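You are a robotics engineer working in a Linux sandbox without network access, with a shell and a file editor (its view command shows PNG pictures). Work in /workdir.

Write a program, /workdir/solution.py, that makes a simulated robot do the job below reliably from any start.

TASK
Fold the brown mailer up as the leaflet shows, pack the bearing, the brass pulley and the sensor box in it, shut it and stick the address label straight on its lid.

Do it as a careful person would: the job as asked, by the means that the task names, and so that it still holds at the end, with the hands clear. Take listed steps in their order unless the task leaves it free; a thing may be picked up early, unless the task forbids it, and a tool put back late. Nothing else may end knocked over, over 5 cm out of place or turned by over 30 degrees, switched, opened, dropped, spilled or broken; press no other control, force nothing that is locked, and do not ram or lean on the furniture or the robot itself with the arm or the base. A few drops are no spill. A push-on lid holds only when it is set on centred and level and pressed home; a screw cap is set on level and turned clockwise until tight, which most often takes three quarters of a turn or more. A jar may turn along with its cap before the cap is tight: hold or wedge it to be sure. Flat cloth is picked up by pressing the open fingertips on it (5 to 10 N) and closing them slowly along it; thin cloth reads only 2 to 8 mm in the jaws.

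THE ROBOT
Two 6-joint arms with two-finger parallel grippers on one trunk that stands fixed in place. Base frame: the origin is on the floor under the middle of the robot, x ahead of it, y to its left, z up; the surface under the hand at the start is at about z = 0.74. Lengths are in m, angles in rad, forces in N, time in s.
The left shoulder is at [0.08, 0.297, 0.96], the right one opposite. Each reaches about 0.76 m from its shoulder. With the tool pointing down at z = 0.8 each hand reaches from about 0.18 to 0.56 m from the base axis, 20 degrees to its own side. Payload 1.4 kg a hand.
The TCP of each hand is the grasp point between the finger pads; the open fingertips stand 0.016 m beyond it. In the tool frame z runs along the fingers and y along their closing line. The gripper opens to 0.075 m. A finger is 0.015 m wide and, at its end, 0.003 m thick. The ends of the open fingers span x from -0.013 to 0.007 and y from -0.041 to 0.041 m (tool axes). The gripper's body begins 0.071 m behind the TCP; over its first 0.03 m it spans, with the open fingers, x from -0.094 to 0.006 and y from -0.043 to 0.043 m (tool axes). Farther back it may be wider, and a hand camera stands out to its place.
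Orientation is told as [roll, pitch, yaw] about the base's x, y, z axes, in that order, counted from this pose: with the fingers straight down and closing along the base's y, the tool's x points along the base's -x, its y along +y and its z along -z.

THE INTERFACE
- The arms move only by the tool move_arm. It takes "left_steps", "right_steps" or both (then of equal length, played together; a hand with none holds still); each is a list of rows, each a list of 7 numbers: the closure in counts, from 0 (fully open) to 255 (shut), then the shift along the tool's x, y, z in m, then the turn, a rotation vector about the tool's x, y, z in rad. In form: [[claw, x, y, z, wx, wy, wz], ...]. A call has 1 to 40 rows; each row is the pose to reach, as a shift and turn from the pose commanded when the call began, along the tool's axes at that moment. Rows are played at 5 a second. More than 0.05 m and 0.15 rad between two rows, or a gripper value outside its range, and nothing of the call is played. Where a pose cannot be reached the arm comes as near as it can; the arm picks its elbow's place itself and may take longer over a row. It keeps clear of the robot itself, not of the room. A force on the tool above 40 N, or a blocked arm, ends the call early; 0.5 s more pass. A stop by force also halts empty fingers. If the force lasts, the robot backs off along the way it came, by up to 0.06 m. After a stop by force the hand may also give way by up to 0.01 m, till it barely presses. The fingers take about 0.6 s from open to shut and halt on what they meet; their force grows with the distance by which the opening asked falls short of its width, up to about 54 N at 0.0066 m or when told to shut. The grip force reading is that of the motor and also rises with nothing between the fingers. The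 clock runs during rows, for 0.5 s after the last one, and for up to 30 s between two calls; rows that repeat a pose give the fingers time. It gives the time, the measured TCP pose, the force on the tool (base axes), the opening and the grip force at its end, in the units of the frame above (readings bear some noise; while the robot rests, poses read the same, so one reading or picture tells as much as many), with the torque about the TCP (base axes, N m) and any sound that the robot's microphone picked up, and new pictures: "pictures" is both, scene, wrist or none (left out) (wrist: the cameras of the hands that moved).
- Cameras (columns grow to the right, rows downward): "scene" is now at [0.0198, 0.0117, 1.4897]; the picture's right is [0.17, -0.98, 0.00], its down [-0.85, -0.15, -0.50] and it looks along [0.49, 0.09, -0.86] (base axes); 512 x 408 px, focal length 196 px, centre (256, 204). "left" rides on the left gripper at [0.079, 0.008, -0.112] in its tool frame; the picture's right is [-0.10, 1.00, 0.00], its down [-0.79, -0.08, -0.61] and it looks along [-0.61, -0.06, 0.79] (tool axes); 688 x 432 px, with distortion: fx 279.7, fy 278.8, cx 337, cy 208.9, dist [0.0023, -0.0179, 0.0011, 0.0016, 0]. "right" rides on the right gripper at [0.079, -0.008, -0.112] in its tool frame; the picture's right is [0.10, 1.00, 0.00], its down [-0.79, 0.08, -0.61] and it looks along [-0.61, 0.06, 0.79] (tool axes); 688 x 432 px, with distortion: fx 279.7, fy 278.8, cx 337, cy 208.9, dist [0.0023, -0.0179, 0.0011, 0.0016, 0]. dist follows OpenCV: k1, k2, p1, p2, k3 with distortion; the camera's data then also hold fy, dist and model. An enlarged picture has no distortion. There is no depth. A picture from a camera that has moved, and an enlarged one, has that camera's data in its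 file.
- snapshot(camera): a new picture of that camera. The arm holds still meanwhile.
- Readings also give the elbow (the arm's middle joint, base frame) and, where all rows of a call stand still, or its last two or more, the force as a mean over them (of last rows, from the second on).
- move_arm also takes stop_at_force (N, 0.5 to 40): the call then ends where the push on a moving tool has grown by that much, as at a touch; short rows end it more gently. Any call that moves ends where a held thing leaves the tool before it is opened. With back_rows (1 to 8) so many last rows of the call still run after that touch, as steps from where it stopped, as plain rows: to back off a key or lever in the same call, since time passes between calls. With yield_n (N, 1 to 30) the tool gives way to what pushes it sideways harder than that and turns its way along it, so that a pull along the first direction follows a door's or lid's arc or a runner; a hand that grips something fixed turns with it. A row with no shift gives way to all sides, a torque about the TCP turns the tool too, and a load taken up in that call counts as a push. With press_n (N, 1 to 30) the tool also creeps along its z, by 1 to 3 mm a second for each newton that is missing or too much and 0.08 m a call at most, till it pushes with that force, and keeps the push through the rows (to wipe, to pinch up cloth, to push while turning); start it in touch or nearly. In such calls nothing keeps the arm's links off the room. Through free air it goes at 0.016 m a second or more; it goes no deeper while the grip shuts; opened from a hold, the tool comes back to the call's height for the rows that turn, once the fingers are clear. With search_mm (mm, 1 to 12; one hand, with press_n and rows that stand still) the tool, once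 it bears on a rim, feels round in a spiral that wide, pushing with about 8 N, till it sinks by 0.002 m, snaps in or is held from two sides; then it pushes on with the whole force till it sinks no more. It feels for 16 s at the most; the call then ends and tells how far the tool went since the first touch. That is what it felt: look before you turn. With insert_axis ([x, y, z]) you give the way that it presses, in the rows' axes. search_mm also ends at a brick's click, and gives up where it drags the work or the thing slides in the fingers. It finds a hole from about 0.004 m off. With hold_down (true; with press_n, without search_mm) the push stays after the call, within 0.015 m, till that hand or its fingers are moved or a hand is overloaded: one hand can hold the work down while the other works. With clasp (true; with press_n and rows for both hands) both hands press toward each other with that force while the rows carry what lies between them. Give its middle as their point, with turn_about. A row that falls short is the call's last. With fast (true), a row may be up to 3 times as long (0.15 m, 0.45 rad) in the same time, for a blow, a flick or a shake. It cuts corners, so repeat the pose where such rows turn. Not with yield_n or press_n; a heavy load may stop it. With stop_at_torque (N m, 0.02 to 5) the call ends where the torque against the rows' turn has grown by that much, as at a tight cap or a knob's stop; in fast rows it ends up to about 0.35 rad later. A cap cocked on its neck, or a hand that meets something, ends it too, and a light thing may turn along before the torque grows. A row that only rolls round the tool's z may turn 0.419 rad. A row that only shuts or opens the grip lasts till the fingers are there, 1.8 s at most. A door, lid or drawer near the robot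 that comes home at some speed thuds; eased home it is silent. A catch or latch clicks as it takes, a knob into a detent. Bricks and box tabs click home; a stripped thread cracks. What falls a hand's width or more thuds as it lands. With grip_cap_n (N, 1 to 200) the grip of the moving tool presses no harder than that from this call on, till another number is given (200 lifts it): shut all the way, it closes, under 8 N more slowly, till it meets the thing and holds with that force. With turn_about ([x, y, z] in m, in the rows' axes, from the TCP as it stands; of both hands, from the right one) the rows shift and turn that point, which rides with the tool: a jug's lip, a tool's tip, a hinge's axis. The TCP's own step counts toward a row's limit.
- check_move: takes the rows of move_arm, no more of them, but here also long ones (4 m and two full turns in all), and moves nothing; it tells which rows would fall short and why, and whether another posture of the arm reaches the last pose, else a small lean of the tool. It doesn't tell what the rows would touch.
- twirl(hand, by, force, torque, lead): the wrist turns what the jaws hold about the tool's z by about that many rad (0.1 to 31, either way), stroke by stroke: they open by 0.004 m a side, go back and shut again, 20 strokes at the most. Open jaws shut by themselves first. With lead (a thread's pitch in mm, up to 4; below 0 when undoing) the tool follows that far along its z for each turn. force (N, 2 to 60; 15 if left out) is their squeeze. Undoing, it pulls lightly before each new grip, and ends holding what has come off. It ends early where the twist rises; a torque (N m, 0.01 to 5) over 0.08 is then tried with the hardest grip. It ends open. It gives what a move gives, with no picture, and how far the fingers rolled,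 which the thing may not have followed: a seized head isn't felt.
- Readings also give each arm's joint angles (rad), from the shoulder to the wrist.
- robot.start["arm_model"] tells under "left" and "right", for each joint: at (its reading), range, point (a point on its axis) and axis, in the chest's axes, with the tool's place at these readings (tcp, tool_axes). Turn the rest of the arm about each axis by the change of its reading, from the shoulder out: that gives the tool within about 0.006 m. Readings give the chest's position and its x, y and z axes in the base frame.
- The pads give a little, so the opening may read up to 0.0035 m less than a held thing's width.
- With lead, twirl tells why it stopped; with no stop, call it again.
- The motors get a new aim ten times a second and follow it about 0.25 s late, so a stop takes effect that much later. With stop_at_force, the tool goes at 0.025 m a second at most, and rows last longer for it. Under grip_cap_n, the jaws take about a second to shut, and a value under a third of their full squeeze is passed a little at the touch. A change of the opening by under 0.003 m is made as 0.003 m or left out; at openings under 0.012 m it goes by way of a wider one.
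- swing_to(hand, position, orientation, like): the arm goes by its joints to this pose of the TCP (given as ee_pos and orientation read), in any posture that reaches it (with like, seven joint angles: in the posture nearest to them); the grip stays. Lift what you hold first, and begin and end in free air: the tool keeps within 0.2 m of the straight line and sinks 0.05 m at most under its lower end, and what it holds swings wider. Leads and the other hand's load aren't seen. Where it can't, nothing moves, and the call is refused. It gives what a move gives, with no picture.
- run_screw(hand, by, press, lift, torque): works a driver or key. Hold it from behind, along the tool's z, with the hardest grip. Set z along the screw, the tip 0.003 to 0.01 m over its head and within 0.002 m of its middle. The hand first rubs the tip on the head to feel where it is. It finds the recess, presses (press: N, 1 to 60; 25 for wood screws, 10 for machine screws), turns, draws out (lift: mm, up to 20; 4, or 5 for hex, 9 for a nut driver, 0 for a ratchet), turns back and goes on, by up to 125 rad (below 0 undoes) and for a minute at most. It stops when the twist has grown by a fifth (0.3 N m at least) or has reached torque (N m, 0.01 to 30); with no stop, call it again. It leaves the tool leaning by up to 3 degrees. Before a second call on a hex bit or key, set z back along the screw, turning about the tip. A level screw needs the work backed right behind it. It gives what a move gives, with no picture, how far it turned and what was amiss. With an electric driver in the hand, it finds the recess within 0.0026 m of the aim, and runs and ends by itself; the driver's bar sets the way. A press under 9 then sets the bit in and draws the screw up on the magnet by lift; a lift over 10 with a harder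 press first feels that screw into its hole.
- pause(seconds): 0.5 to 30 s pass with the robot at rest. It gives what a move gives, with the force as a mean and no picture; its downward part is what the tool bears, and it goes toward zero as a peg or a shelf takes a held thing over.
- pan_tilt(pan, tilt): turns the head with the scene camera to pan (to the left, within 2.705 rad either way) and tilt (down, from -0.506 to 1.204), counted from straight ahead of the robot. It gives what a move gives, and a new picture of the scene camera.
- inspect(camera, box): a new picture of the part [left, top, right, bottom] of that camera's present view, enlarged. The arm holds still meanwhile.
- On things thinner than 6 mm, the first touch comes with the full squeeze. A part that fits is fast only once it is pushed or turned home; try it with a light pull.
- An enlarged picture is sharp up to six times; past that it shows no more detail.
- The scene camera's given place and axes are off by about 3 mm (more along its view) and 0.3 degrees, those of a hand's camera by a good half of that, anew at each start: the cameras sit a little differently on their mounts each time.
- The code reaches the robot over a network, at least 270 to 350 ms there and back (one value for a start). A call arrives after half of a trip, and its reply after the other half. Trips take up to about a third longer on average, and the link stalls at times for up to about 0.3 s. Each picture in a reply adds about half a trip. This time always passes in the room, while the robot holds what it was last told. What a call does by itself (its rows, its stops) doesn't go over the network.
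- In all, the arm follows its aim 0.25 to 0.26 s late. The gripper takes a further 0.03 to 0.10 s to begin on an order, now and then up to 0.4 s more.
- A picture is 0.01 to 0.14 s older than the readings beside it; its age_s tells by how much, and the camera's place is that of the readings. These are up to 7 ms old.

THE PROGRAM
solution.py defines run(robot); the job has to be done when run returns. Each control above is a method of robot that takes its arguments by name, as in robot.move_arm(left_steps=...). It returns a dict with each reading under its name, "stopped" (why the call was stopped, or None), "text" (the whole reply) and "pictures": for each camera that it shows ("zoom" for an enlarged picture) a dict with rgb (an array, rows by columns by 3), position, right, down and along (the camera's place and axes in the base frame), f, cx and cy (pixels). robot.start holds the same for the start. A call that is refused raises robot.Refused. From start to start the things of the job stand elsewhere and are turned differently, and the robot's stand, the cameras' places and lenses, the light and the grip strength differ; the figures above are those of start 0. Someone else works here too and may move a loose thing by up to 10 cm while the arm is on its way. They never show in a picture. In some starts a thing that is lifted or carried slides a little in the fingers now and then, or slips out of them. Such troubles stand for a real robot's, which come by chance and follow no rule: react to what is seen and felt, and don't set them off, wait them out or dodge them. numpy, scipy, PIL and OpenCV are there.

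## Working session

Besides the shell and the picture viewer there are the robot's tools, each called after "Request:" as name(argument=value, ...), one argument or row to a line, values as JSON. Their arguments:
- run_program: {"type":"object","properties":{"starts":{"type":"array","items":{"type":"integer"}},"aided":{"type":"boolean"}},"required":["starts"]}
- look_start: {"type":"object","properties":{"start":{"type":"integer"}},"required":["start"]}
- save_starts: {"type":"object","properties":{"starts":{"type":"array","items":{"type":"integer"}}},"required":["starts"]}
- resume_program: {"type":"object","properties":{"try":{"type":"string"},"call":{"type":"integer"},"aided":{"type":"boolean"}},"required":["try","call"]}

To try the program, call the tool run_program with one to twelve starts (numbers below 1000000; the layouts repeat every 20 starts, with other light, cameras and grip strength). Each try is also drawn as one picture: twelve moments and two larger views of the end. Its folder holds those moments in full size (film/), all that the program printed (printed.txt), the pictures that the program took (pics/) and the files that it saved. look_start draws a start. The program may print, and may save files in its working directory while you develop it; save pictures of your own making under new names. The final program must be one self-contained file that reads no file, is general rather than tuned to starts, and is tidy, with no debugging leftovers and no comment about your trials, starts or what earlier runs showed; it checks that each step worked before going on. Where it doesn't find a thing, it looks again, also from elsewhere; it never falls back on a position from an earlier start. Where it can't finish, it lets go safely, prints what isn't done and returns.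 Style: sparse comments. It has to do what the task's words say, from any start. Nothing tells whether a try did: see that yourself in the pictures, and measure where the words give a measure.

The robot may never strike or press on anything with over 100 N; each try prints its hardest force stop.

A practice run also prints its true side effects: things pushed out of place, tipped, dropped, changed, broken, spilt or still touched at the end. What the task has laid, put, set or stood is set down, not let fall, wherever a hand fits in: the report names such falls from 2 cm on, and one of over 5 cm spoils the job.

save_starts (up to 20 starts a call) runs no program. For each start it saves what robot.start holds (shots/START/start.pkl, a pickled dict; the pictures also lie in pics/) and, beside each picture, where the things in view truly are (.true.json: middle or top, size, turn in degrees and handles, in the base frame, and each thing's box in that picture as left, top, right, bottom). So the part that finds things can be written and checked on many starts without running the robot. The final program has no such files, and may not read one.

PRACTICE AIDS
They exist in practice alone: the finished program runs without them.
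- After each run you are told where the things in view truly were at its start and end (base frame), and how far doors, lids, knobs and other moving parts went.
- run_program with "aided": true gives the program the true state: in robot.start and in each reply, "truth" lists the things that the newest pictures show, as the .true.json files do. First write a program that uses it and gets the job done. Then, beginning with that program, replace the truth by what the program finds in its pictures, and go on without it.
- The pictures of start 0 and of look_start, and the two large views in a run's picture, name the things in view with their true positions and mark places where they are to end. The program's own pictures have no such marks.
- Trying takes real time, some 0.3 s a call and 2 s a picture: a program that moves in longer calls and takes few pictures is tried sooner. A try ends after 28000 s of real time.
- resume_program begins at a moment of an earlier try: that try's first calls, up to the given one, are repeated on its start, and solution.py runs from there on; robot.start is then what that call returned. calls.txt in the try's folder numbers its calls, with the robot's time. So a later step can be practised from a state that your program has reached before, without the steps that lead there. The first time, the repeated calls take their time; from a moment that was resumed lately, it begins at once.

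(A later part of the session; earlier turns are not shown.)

```bash
cd /workdir; ls; wc -l src/*.py; cat src/c_fold.py
```

```text
__pycache__
dev
lg
lq
mk
mkfinal
pics
runs
shots
solution.py
src
src_old1
src_old2
src_old3
src_old4
src_old5
src_old6
start0
wz
   272 src/a_core.py
   373 src/b_see.py
   463 src/c_fold.py
   210 src/d_pack.py
    96 src/e1.py
    86 src/e2.py
   102 src/e3.py
    88 src/e4.py
   174 src/e5.py
    26 src/e6.py
    27 src/e7.py
    24 src/e8.py
    15 src/e9.py
   608 src/e_job.py
    16 src/f_run.py
   138 src/x_dbg.py
  2718 total


# ---------------------------------------------------------------- folding

def polar(angle):
    return np.array([np.cos(angle * DEG), np.sin(angle * DEG)])


def span(a, b, step):
    return np.linspace(a, b, int(np.ceil(abs(b - a) / step)) + 1)


def blend(t, keys):
    return np.array([np.interp(t, list(keys), column) for column in zip(*keys.values())])


class Folder:
    """Folds the mailer. Places are in mm: toward the hand's own side, toward the lid, and up."""

    def __init__(self, arms, box):
        self.arms, self.box = arms, box
        self.rise = {h: 0.0 for h in HANDS}

    def axes(self, h):
        return self.box.R * [-SIDE[h], 1, 1]

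    def place(self, h, at, R, gap, push, finger):
        """The aim that puts the middle of the fingertips, or the tip toward `finger`, at this place."""
        M = self.axes(h)
        lever = np.zeros(3) if finger is None else R[:, 1] * np.sign(R[:, 1] @ M @ finger) * gap * MM / 2
        p = self.box.centre + M @ at * MM + Z * self.rise[h]
        return Aim(p - lever, R, gap * MM, M @ push, np.cross(lever, M @ push))

    def aim(self, h, at, pose, gap=0, push=(0, 0, 0), finger=None):
        """pose: the camera's turn from the front to the hand's own side, then the leans to that side and the front."""
        yaw, out, front = np.array(pose) * DEG
        lean = self.axes(h) @ [np.tan(out), 1e-9 - np.tan(front), 0]
        R = tool(self.box.yaw + np.pi / 2 - SIDE[h] * yaw, lean, np.arctan(np.linalg.norm(lean)))
        corner = max(4 * R[2, 0], -6 * R[2, 0]) + 2.5 * abs(R[2, 1])
        return self.place(h, at + corner * Z, R, gap, push, finger)

    def slanted(self, h, at, up, edge, push=(0, 0, 0), gap=0, finger=None):
        """Fingers that slant along `up`, their pads along `edge` and the camera away from it."""
        M, up = self.axes(h), unit(up)
        x = M @ unit((up @ edge) * up - edge)
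        return self.place(h, at, np.column_stack([x, np.cross(x, M @ up), -M @ up]), gap, push, finger)

    def touched(self, h, sunk=3):
        """Takes the height at which the fingertip bears as the true one."""
        a = self.arms.aim[h]
        self.rise[h] += np.clip(self.arms.pose(h)[0][2] - a.p[2] - sunk * MM - 0.1 * MM * a.push[2], -8 * MM, 8 * MM)

    def hold(self, h, u, v, pose, force=18):
        a = self.aim(h, (u, v, 2.6), pose)
        return [a.but(Z * z * MM) for z in (70, 22, 11, 7, 3.5, 0)] + [a.but(push=-Z * f) for f in (1, 2, 4, force)]

    def land(self, h, at, pose, gap=0, finger=None):
        a = self.aim(h, (*at, 0), pose, gap, finger=finger)
        return ([a.but(Z * z * MM) for z in (70, 22, 11, 7, 3.5, 0, -3)]
                + [self.aim(h, (*at, -3), pose, gap, (0, 0, -f), finger) for f in (1, 2, 4)])

    def clear(self, h, by=0.07):
        a = self.arms.aim[h].but(push=0 * Z, twist=0 * Z)
        return [a, a.but(Z * by)]

    def pry(self, h, hinge, length, pose, thrust, lift, angle):
        """Presses a pad on the edge of a flat panel and turns the panel up by friction."""
        A = self.arms
        hinge = np.array([*hinge, 0.0])

        def at(t, out=0.0, push=(0, 0), spin=(0, 0)):
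            c, s = polar(t)
            radial, across = s * Z + c * X, c * Z - s * X
            f = -push[0] * X - push[1] * Z - spin[0] * radial + spin[1] * across
            return self.aim(h, hinge + (length + out) * radial, pose, 70, f, X)

        def turning(angles):
            return [at(t, spin=(thrust * (1 - t / 300), lift * min(1, 0.15 + t / 12))) for t in angles]

        first = 390 / length
        for attempt in range(5):
            if attempt:
                A.go({h: [at(12), at(12, 11)] + self.land(h, (hinge + (length + 11) * X)[:2], pose, 70, X)[2:]})
            self.touched(h)
            way = [at(0, s, (f, 5)) for s, f in ((10, 1), (10, 2), (8, 3), (4, 3.5), (0, 3.5), (0, 4.5))]
            way += [at(0, 0, (f, 5)) for f in span(5.5, max(5.5, thrust), 2)]
            way += [at(0, 0, (thrust, down)) for down in (3, 1, 0)]
            A.go({h: way + turning(first * np.array([0.12, 0.37, 0.62, 1]))})
            self.note('edge', h, OTHER[h])
            if (at(0).p - A.pose(h)[0]) @ self.axes(h) @ X < 0.022:
                break
        return turning(span(1.6 * first, angle, 0.9 * first)), [at(angle - 8, spin=(thrust / 3, lift / 3)), at(angle - 15, 2), at(angle - 15, 14)]

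    def pinch(self, h, grip, wide, force):
        """Comes from the side to a panel that has been turned up a little, and shuts the jaws on it."""
        side, under = self.axes(h) @ X, grip.R[:, 1] * SIDE[h]
        way = [grip.but(side * u * MM + Z * z * MM - under * 0.008, gap=wide * MM + 0.016)
               for u, z in ((36, 30), (36, 8), (34, 0), (22, 0), (10, 0))]
        self.arms.go({h: way + [grip.but(gap=wide * MM)] + [grip] * 5}, grip_cap_n=force)

    def on_ear(self, h, wall, push=0.0):
        """The aim for jaws that hold a front ear, with the front wall at this angle."""
        c, s = polar(wall)
        t, n = np.array([0, -c, s]), np.array([0, s, c])
        up = unit([0.64 - 0.12 * s, 0.2, 0.75])
        w = unit(up - (up @ t) * t)
        return self.slanted(h, (85, -51.5, 1.3) + 36 * t + 17 * w, up, -t, push * (n - 0.5 * X))

    def front_wall(self, h, flat=True):
        """Turns up an ear, if it is still flat, and lifts the front wall by it."""
        A, o = self.arms, OTHER[h]
        pose = (-5, 7, -7)
        A.go({h: [self.aside(h)] + (self.land(h, (144, -72), pose, 70, X) if flat else []), o: self.hold(o, 36, -24, (58, 34, -4), 21)})
        if flat:
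            up, off = self.pry(h, (85, -72), 48.3, pose, 6, 3, 48)
            A.go({h: up + up[-1:] + off})
        self.pinch(h, self.on_ear(h, 0), 24, 18)
        self.note('ear pinched', h, o, look=(85, -70))
        way = [self.on_ear(h, t, min(7.5, t / 3)) for t in span(6, 64, 7)]
        A.go({h: way + way[-1:]})
        self.note('lifted', h, o, look=(85, -70))
        free = self.on_ear(h, 28).but(gap=0.024)
        A.go({h: [self.on_ear(h, 44, 2), self.on_ear(h, 28), free, free, free.but(-free.R[:, 2] * 0.04)]}, grip_cap_n=200)

    def on_wall(self, h, wall, gap=0, push=(0, 0), depth=24, u=72, least=72):
        """The aim for jaws astride the end of the front wall, the outer pad on its top edge."""
        t, n = np.array([0, *polar(180 - wall)]), np.array([0, *polar(90 - wall)])
        hand = np.array([0, *polar(180 - max(wall, least))])
        slant = np.interp(wall, (40, 76), (32, 41)) * DEG
        p = (u, -51.5, 1.3) + 54 * t - depth * hand - 1.3 * n * (gap > 0)
        return self.slanted(h, np.maximum(p, (0, -200, 6)), np.cos(slant) * hand + np.sin(slant) * X, -X, (0, *push), gap, -Y)

    def front_over(self, h):
        """Gets behind the front wall, pushes it up, then grips it and bends it over."""
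        A, o = self.arms, OTHER[h]
        if not A.aim[o].push.any():
            A.go({o: self.hold(o, 36, -24, (58, 34, -4), 21)})
        start = self.on_wall(h, 15, 70, least=82).but(-self.axes(h) @ Y * 0.010)
        way = [self.aim(h, (115, -75, 80), (45, 28, -2), 70), start.but(Z * 0.055), start.but(Z * 0.015), start]
        way += [self.on_wall(h, 18, 70, (2, -0.5)), self.on_wall(h, 20, 70, (5, 1))]
        for t in span(26, 76, 8):
            thrust, across = np.interp(t, (35, 70), (4.5, 0)), np.interp(t, (20, 34, 76), (1.5, 4.5, 5.5))
            push = across * polar(90 - t) - thrust * polar(180 - t)
            way.append(self.on_wall(h, t, np.interp(t, (30, 76), (70, 34)), push, np.interp(t, (35, 76), (20, 24))))
        A.go({h: way + way[-1:]})
        self.note('pushed', h, o, look=(0, -51))
        A.go({h: [self.on_wall(h, 76, 20, (4, 0)), self.on_wall(h, 78, 0, (2, -1))] + [self.on_wall(h, 80, 0, (0, -3))] * 4})
        self.note('gripped', h, o, look=(0, -51))
        A.go({o: self.clear(o, 0.03) + [self.aside(o)]})
        way = [self.on_wall(h, t, 0, (0, -5)).but(twist=-0.3 * self.box.u) for t in span(86, 144, 8)]
        A.go({h: way + way[-1:]})
        self.note('bent', h, look=(0, -51))
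        free = self.on_wall(h, 82).but(gap=0.03)
        way = [self.on_wall(h, t, 0, (0, -3)) for t in span(130, 82, 12)]
        A.go({h: way + [free, free, free.but(Z * 0.05)]})
        self.note('released', h, look=(0, -51))

    def on_wing(self, h, wall, push=(0, 0)):
        """The aim for jaws that hold a wing, with the back wall and the lid at this angle."""
        t = np.array([0, *polar(min(wall * 1.04, 141))])
        up = unit([0.66, -0.28, 0.7])
        p = np.array([77, *((51.5, 1.3) + 53 * polar(wall))]) + 58 * t + 30 * unit(up - (up @ t) * t) - 8 * up
        return self.slanted(h, p, up, t, (0, *push))

    def press_wall(self, h, wall, force=0.0, above=0.0):
        """The aim for a fingertip on the outside of the back wall, bent far over."""
        v, z = (51.5, 1.3) + 43 * polar(wall) + 1.3 * polar(wall - 90)
        return self.aim(h, (45, v, z + above), (90, 28, -15), 0, (0, *(force * polar(max(wall, 154) + 90))))

    def crease_back(self, h):
        """Presses the back wall down so far that it springs back nearly upright; this hand follows with the wing."""
        A, o = self.arms, OTHER[h]
        beside = self.aim(o, (145, 15, 65), (30, 32, -8))
        A.go({o: self.clear(o, 0.02) + [beside, self.press_wall(o, 131, 0, 35), self.press_wall(o, 131, 0, 5)]})
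        way = [(132, 1), (135, 3), (138, 5), (143, 7), (148, 9), (152, 11), (155, 13), (157, 15)] + [(158, 16.5)] * 3
        A.go({h: [self.on_wing(h, t, (0, -2)) for t, _ in way], o: [self.press_wall(o, t, f) for t, f in way]})
        self.note('wall down', h, o, look=(0, 51))
        A.go({h: [self.on_wing(h, t, (0, -2.5)) for t in (150, 143, 136, 136, 136)],
              o: [self.press_wall(o, 150, 6), self.press_wall(o, 143, 2), self.press_wall(o, 133), self.press_wall(o, 133, 0, 35), beside]})
        A.go({o: [self.aside(o)]})

    def back_wall(self, h):
        """Turns up a wing of the lid, and by it bends the back wall over."""
        A, o = self.arms, OTHER[h]
        pose = (-10, 6, 18)
        A.go({h: self.land(h, (133, 166), pose, 70, X), o: self.clear(o, 0.04) + self.hold(o, 55, 150, (35, 24, 24))})
        up, off = self.pry(h, (77, 166), 45, pose, 6.5, 3.5, 55)
        A.go({h: up + up[-1:] + off})
        self.pinch(h, self.on_wing(h, 0), 28, 14)
        self.note('wing pinched', h, o)
        A.go({o: self.clear(o, 0.05) + self.hold(o, 40, 5, (80, 21, 3), 21)})
        way = [self.on_wing(h, t, min(3.5, t / 6) * polar(90 + t)) for t in span(6, 74, 10)]
        A.go({h: way + [self.on_wing(h, t) for t in (62, 50, 38)]})
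        A.go({o: self.clear(o, 0.06) + self.hold(o, 132, -5, (-15, 32, -6), 22)})
        self.note('moved', h, o)
        way = [self.on_wing(h, t, t / 32 * polar(np.interp(t, (0, 105, 136), (90, 195, 265)))).but(-Z * 0.004 * (t < 110))
               for t in span(50, 136, 10)]
        A.go({h: way + way[-1:]})
        self.note('wall 136', h, o, look=(0, 51))
        self.crease_back(h)
        way = [self.on_wing(h, t, (0, (90 - t) / 15)) for t in span(126, 90, 12)]
        free = way[-1].but(gap=0.03)
        A.go({h: way + [free, free, free.but(-free.R[:, 2] * 0.05)]}, grip_cap_n=200)
        self.note('released', h, o, look=(0, 51))

    def steady(self, h, box=None, depth=26, u=56):
        """Grips the front wall, slides the mailer to a new place and presses it down there."""
        def at(wall, gap=0, down=0):
            return self.on_wall(h, wall, gap, (0, -down), depth, u)
        wide = at(82).but(gap=0.04)
        way = [self.aside(h), wide.but(Z * 0.05), wide] + [at(82)] * 4
        self.box = box or self.box
        self.arms.go({h: way + [at(84)] * 2 + [at(86, 0, 4), at(88, 0, 16)]}, step=0.02)

    def aside(self, h):
        return self.aim(h, (165, -20, 110), (30, 15, 8))

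    def sweep(self, h, end, poses, back):
        """Sweeps an ear of the back (end 1) or front (end -1) wall through the angles that the poses are given for."""
        A, first, last = self.arms, min(poses), max(poses)

        def at(t, r=36, push=0.0):
            u, v = (85, 56 if end > 0 else 53) + r * polar(-t) + 4 * polar(90 - t)
            f = push * polar(-90 - t)
            return self.aim(h, (u, v * end, 19 if end > 0 else 14), blend(t, poses), 0, (f[0], f[1] * end, 0))

        side, start = self.axes(h) @ X, at(first, 42)
        A.go({h: [start.but(side * 0.04 + Z * 0.06), start.but(side * 0.03 + Z * 0.01), start]})
        way = [at(t, 38, max(0, t / 110, (t - 110) / 16)) for t in span(first + 20, last, 15)]
        A.go({h: way + way[-1:]})
        self.note('ear over', h, look=(85, 0))
        way = [at(t) for t in span(last - 20, back, 20)]
        A.go({h: way + [way[-1].but(side * 0.04 + Z * 0.05)]})
        self.note('ear free', h, look=(85, 0))

    def ears(self, h):
        """Folds both ears of a side in; the back one takes two strokes, as the hand has to get round the wing."""
        self.sweep(h, 1, {-30: (5, 55, 24), 30: (0, 55, 30), 95: (-10, 58, 28)}, 65)
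        self.sweep(h, -1, {-30: (55, 28, 18), 0: (55, 28, 18), 75: (75, 32, 10), 156: (82, 45, -5)}, 75)
        self.sweep(h, 1, {20: (90, 47, 43), 60: (90, 44, 34), 120: (90, 41, 26), 156: (90, 41, 30)}, 75)

    def upright(self, h):
        """Pulls the back wall upright by its ear."""
        def at(wall, gap=0, push=0, u=85):
            v, z = (51.5, 1.3) + 30 * polar(wall) + 25 * polar(wall + 90)
            return self.aim(h, (u, v, z - 3), (0, 0, 0.6 * wall - 8), gap, (0, -push / 4, -push)).but(twist=self.box.u * push / 35)
        A = self.arms
        wide = at(72, 50, u=88)
        A.go({h: [wide.but(Z * 0.06 - self.box.v * 0.02), wide.but(Z * 0.02), wide, at(72, 20)] + [at(72)] * 4}, grip_cap_n=200)
        A.go({h: [at(77, 0, 3), at(83, 0, 6), at(89, 0, 9)] + [at(94, 0, 11)] * 3})
        self.note('ear down', h, look=(85, 0))
        free = at(90, 30)
        A.go({h: [at(90, 0, 3), at(90)] + [free] * 3 + [free.but(Z * 0.05 - self.box.v * 0.03)]})
        self.note('let go', h, look=(85, 0))

    def let_go(self, h, gap=0.03, by=0.07):
        a = self.arms.aim[h].but(push=0 * Z, twist=0 * Z)
        self.arms.go({h: [a] + [a.but(gap=gap)] * 3 + [a.but(-a.R[:, 2] * by, gap=gap), self.aside(h)]}, grip_cap_n=200)

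    def side_top(self, h, thrust=4):
        """Turns up the inner wall of a side and bends it well over; on a high arc the outer of its two creases gives."""
        A, v, pose = self.arms, -30, (-6, 6, 20)
        A.go({h: self.land(h, (212, v), pose, 70, X)})
        way = self.pry(h, (125, v), 75.5, pose, thrust, 2, 18)[0]
        way += [self.aim(h, (u, v, z), (-6, out, 20), 70, (-f, 0, 0), X) for u, z, out, f in (
            (192, 35, 8, 3), (184, 47, 10, 2.7), (173, 56, 11, 2.5), (160, 60, 11, 2.2), (145, 56, 10, 2), (128, 48, 8, 1.5), (114, 42, 6, 1))]
        A.go({h: way + [self.aim(h, (109, v, 37), pose, 70, (-0.5, 0, -1), X)] * 2})
        self.note('top bent', h, look=(120, 0))
        A.go({h: [self.aim(h, (u, v, z), pose, 70, finger=X) for u, z in ((118, 52), (140, 70), (165, 85))] + [self.aside(h).but(gap=OPEN)]})
        self.note('top free', h, look=(120, 0))

    def side_wall(self, h):
        """Shovels the outer wall up; where the finger locks on its edge, the wall is left raised enough for another go."""
        A, v = self.arms, -20

        def at(u, z, push=(0, 0)):
            return self.aim(h, (u, v, z), (0, 42, 22), 75, (push[0], 0, push[1]), X)

        for most in (5, 6, 8, 7):
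            A.go({h: [at(185, 50)] + self.land(h, (160, v), (0, 42, 22), 75, X)[1:]})
            self.touched(h)
            way = [at(u, 0, (-most * f, -1.5)) for u, f in ((156, 0.2), (150, 0.4), (144, 0.6), (140, 0.8), (139, 1))]
            for t in (3, 7, 12, *span(19, 92, 10)):
                thrust, across = np.interp(t, (18, 50), (most, 0.5)), np.interp(t, (0, 20, 35, 90), (0.5, 3, 4.3, 4))
                u, z = (88.3, 1.3) + np.interp(t, (10, 50, 90), (50, 44, 39)) * polar(t) + 2 * polar(t - 90)
                way.append(at(u, z, across * polar(t + 90) - thrust * polar(t)))
            A.go({h: way + way[-1:]})
            self.note('side up', h, look=(85, 0))
            if (A.pose(h)[0] - way[-1].p) @ self.axes(h) @ X < 0.014:
                return
            A.go({h: [at(122, 34), at(150, 40)]})
        raise Failed('a side wall does not come up')

    def side_down(self, h):
        """Squeezes the inner wall down over the ears, then rolls and drags it lower till its tab clicks into the slot."""
        A = self.arms

        def at(z, out, gap, inward, down):
            return self.aim(h, (90, -20, z), (0, out, 22), gap, (-inward, 0, -down), X)

        def rolled(roll, down, grip):
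            return self.on_side(h, 0, down, 20, -roll).but(twist=SIDE[h] * self.box.v * min(1, roll / 8) * grip / 30)

        def there_and_back(most, grip):
            return ((grip, [rolled(roll, 7 + roll / 3, grip) for roll in (0, *span(0, most, 5), most, most)]),
                    (10, [rolled(roll, 8, 10) for roll in (*span(most, 0, 6), -3, -3, 0, 0)]))

        strokes = [(10, [at(20, 0, gap, 1, 2) for gap in (28, 20, 14)] + [rolled(0, 2, 0)] * 8),
                   *there_and_back(22 if h == 'right' else 13, 20), *there_and_back(14, 54),
                   (10, [rolled(0, down, 0) for down in (6, 11, 16, 20, 23, 26, 26, 26, 2)])]
        A.go({h: [at(40, 40, 56, 4, 0.5), at(39, 34, 44, 4, 1)]})
        A.clicked = False
        for ridge in (0, 24, 30, 30):
            if ridge:
                A.go({h: [at(22, 8, 20, 1, 1), at(27, 22, 26, 3, 1), at(32, 40, 27, 3, 1)]}, grip_cap_n=200)
                self.note('tilted', h, look=(85, 0))
                A.go({h: [at(31, 40, 24, 2, down) for down in (3, 8, ridge, ridge)]})
                self.note('ridge', h, look=(85, 0))
                A.go({h: [at(33, 38, 28, 3, 1)]})
            A.go({h: [at(37, 27, 42, 3.5, 1), at(33, 20, 40, 3, 1.5), at(26, 10, 38, 2, 3), at(20, 2, 36, 1, 3)]})
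            for k, (grip, way) in enumerate(strokes):
                A.go({h: way}, grip_cap_n=grip)
                self.note('stroke %d' % k, h, look=(85, 0))
                if A.clicked:
                    A.go({h: [self.on_side(h, 0, 0, 20)] + [self.on_side(h, 30, 0, 20)] * 3 + [self.on_side(h, 30, z=70)]}, grip_cap_n=200)
                    return
        raise Failed('a side wall does not latch')

    def on_side(self, h, gap=0, down=0, z=26, out=0):
        return self.aim(h, (85 - out / 2, -20, z), (0, out, 22), gap, (0, 0, -down))

    def hold_side(self, h, box=None):
        """Grips a finished side wall, slides the mailer to a new place and presses it down there."""
        over = [] if self.arms.aim[h].push.any() else [self.on_side(h, 30, z=70)]
        self.arms.go({h: over + [self.on_side(h, 30)] + [self.on_side(h)] * 5}, grip_cap_n=200)
        self.box = box or self.box
        way = [self.on_side(h, 0, f).but(twist=SIDE[h] * self.box.v * f / 30) for f in (0, 0, 4, 12)]
        self.arms.go({h: way}, step=0.02)

    def by_wing(self, h, u, v, gap, push=(0, 0, 0), z=110):
        """The aim for jaws that come from the side, astride the upright lid; the left ones pass under the tuck flap."""
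        up, edge = ((0.83, 0.03, 0.56), -Z) if h == 'left' else ((0.76, -0.03, 0.65), Z)
        return self.slanted(h, (u, 53 + v, z), up, edge, push, gap)

    def hold_lid(self, h):
        way = [self.aside(h), self.by_wing(h, 150, 0, 44, z=150), self.by_wing(h, 125, 0, 44), self.by_wing(h, 56, 0, 44)]
        self.arms.go({h: way + [self.by_wing(h, 56, 0, 0)] * 6 + [self.by_wing(h, 56, 0, 0, (0, 0, -7))]}, grip_cap_n=200)

    def wing(self, h):
        """Sweeps a wing forward with one finger till it is inside the jaws."""
        path = (145, 22, 0, 0), (111, 20, 0, 0), (110, 0, 0.5, 1), (107, -18, 1, 2), (96, -30, 1.5, 1.5), (78, -33, 2, 0), (64, -31, 2, -0.5), (52, -27, 2, 0)
        self.arms.go({h: [self.by_wing(h, 145, 0, 54, z=125)] + [self.by_wing(h, u, v + 27, 54, (-inward, -forward, 0)) for u, v, inward, forward in path]})
        self.note('wing over', h, OTHER[h], look=(85, 50))

    def first_wing(self, h):
        """Squeezes the wing so far that it springs back square."""
        A = self.arms
        self.wing(h)
        A.go({h: [self.by_wing(h, 51, -7, 17, (-1, 0, 0))] * 5}, grip_cap_n=200)
        A.go({h: [self.by_wing(h, u, -7, gap) for u, gap in ((62, 17), (75, 17), (100, 20), (135, 20))] + [self.aside(h)]})
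        self.note('wing free', h, OTHER[h], look=(85, 50))

    def last_wing(self, h):
        """Folds the second wing while the other hand holds the tuck flap, then holds the lid through it."""
        A, o = self.arms, OTHER[h]
        way = [self.aside(o).but(Z * 0.09)] + [self.on_lid(o, 89, along, 0, gap) for along, gap in ((165, 36), (112, 36))]
        A.go({o: way + [self.on_lid(o, 89, 112)] * 5 + [self.on_lid(o, 89, 112, push=(-8, 0))]})
        self.note('flap pinched', h, o, look=(0, 50))
        for _ in range(3):
            A.go({h: [self.by_wing(h, 56, 0, gap) for gap in (0, 30, 44, 44)]})
            self.wing(h)
            A.go({h: [self.by_wing(h, 51, -7, 17, (-1, 0, 0))] * 2 + [self.by_wing(h, 52, -1.3, 0)] * 4 + [self.by_wing(h, 52, -1.3, 0, (0, 0, -7))]})
            self.note('wing squeezed', h, o, look=(85, 50))
            if A.gap(h) > 1.4 * CARD:
                break
        else:
            raise Failed('a wing of the lid does not fold')
        A.go({o: [self.on_lid(o, 89, along, 0, gap) for along, gap in ((112, 0), (112, 30), (112, 30), (165, 30))]})

    def on_lid(self, h, lid, along, over=0.0, gap=0, push=(0, 0), lean=None, finger=None):
        """The aim for jaws at the lid's far edge; `lid` is its slope, `along` and `over` count from its hinge."""
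        t, n = np.array([0, *polar(180 - lid)]), np.array([0, *polar(90 - lid)])
        hand = t if lean is None else np.array([0, *polar(90 + lean)])
        return self.slanted(h, (-10, 52.3, 54.5) + along * t + over * n, hand + 0.85 * X, -X, push[0] * t + push[1] * n, gap, finger)

    def flap(self, h):
        """Pushes the tuck flap over with one finger while the other hand holds the lid, then squeezes it against the lid."""
        A, o = self.arms, OTHER[h]
        held, rest, bias = A.aim[o], None, 0.0

        def at(angle, radius, force=0.0, toward=0.0, gap=54):
            up, front = radius * polar(angle)
            return self.on_lid(h, 89, 100 + up, 3 - front - give, gap, force * polar(-90 - toward), finger=-Y)

        def push(way):
            A.go({h: way, o: [held.but(push=held.push - self.box.v * f, twist=self.box.u * f * 0.06) for f in (a.push @ self.box.v for a in way)]})
            tip = (A.pose(h)[0] - self.on_lid(h, 89, 100, 3, 54, finger=-Y).p) / MM
            return np.array([tip[2], -tip @ self.box.v - 0.3 * np.linalg.norm(way[-1].push)])

        for attempt in range(5):
            give, r = bias, 35.0
            start = self.on_lid(h, 89, 138, 20, 54, finger=-Y)
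            A.go({h: [start.but(Z * 0.032), start], o: [held] * 2})
            A.settle(h)
            if attempt:
                tip = push([at(a, r, 1.5, a) for a in (0, 15, 30, 40, 40)])
                t, force = np.arctan2(tip[1] - bias, tip[0]) / DEG, 4.5
            else:
                tip = push([at(a, 38, f, a) for a, f in ((0, 2), (4, 4), (8, 5), (8, 5))])
                t, force, rest, bias = 10.0, 7.0, A.pose(o)[0], np.clip(tip[1] - 6.5, -8, 12)
                give, r = bias, 38.0
            for _ in range(20):
                tip = push([at(min(t + lead, 112), r, force, min(t + 18, 100)) for lead in (6, 12, 12)])
                give = bias + np.clip(2 * (rest - A.pose(o)[0]) @ self.box.v / MM, -6, 10)
                tip[1] -= give
                was, t, reach = t, np.arctan2(tip[1], tip[0]) / DEG, np.linalg.norm(tip)
                self.note('flap %.0f r %.0f give %.0f force %.1f' % (t, reach, give, force), h, o, look=(0, 50))
                r, force = np.clip(reach + 2, 36, 40), min(force + np.clip((was + 12 - t) / 8, -1.5, 0.8), 14)
                if t > 95 or not 18 < reach < 43:
                    break
            if t > 95 and reach < 43:
                way = [self.on_lid(h, 89, along, 1.5 - give / 2, gap, (-share * force, 0), finger=Y) for along, gap, share in
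                       ((89, 44, 0.85), (88, 38, 0.8), (85, 33, 0.7), (82, 29, 0.5), (82, 26, 0.3), (82, 26, 0.15), (82, 26, 0.1))]
                A.go({h: way, o: [held]}, grip_cap_n=200)
                self.note('flap held', h, o, look=(0, 50))
                if (A.pose(h)[0] - way[-1].p) @ self.box.v < 0.009 and A.gap(h) < 0.03:
                    return
            way = [at(a, 60, gap=74) for a in span(np.clip(t, 40, 100), 20, 20)]
            A.go({h: way[:1] + way, o: [held]})
        raise Failed('the tuck flap does not fold')

    def shut(self, h):
        """Squeezes the tuck flap, lowers the lid by it and lets the flap spring out behind the front wall."""
        A = self.arms
        o = OTHER[h]
        A.go({o: [self.by_wing(o, u, -5, gap) for u, gap in ((52, 0), (52, 14), (52, 14), (75, 16), (100, 20), (135, 20))] + [self.aside(o)]})
        self.note('flap squeezed', h, look=(0, 50))
        way = [self.on_lid(h, t, 82, 1.5, 26, finger=Y).but(push=-Z * 4, twist=self.box.u * 0.15) for t in span(84, 37, 10)]
        A.go({h: way + way[-1:]})
        self.note('lowered', h, look=(0, 0))
        A.go({h: [self.on_lid(h, t, 81, 1.3, gap, (0, -3), lean, Y) for t, lean, gap in
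                  ((31, 55, 26), (26, 55, 26), (22, 53, 26), (18, 50, 27), (18, 50, 27))]})
        self.note('entered', h, look=(0, 0))
        A.go({h: [self.on_lid(h, t, 80, 1.3, gap, (0, -3.5), lean, Y) for t, lean, gap in ((17, 35, 33), (15, 15, 46), (13, 8, 56))]})
        self.note('unrolled', h, look=(0, 0))
        A.go({h: [self.on_lid(h, t, 80, 1.3, 56, (0, -f), 8, Y) for t, f in ((10, 5), (4, 7), (0, 9), (-1, 10), (-1, 10))]})
        self.note('home', h, look=(0, 0))
        way = [self.on_lid(h, 0, 80, 1.3, 56, (0, -f), 8, Y) for f in (6, 3, 1.5, 0)]
        A.go({h: way + [way[-1].but(Z * z * MM) for z in (3, 6, 10, 15, 22, 32, 50, 100)]})
        self.note('off', h, look=(0, 0))

    def press_lid(self, h):
        a = self.aim(h, (0, -36, 51), (90, 25, 5))
        way = [a.but(Z * z * MM) for z in (70, 45, 35, 28, 22, 16, 11, 7, 3.5, 0)] + [a.but(push=-Z * f) for f in (2, 4, 7, 7, 3, 1.5, 0)]
        self.arms.go({h: way + [a.but(Z * z * MM) for z in (3, 6, 10, 15, 20, 30, 40, 70)]})

    def shove(self, box):
        """Pushes the mailer on to a new place with a fingertip of each hand on its front wall."""
        def way(h, places):
            return [self.aim(h, (60, v, z), (90, 22, 8)) for v, z in places]
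        ways = {h: [self.aside(h)] + way(h, ((-76, 90), (-74, 32), (-58, 30))) for h in HANDS}
        self.box = box
        self.arms.go({h: ways[h] + way(h, ((-57, 30), (-57, 30), (-72, 32), (-75, 90))) + [self.aside(h)] for h in HANDS}, step=0.02)
```

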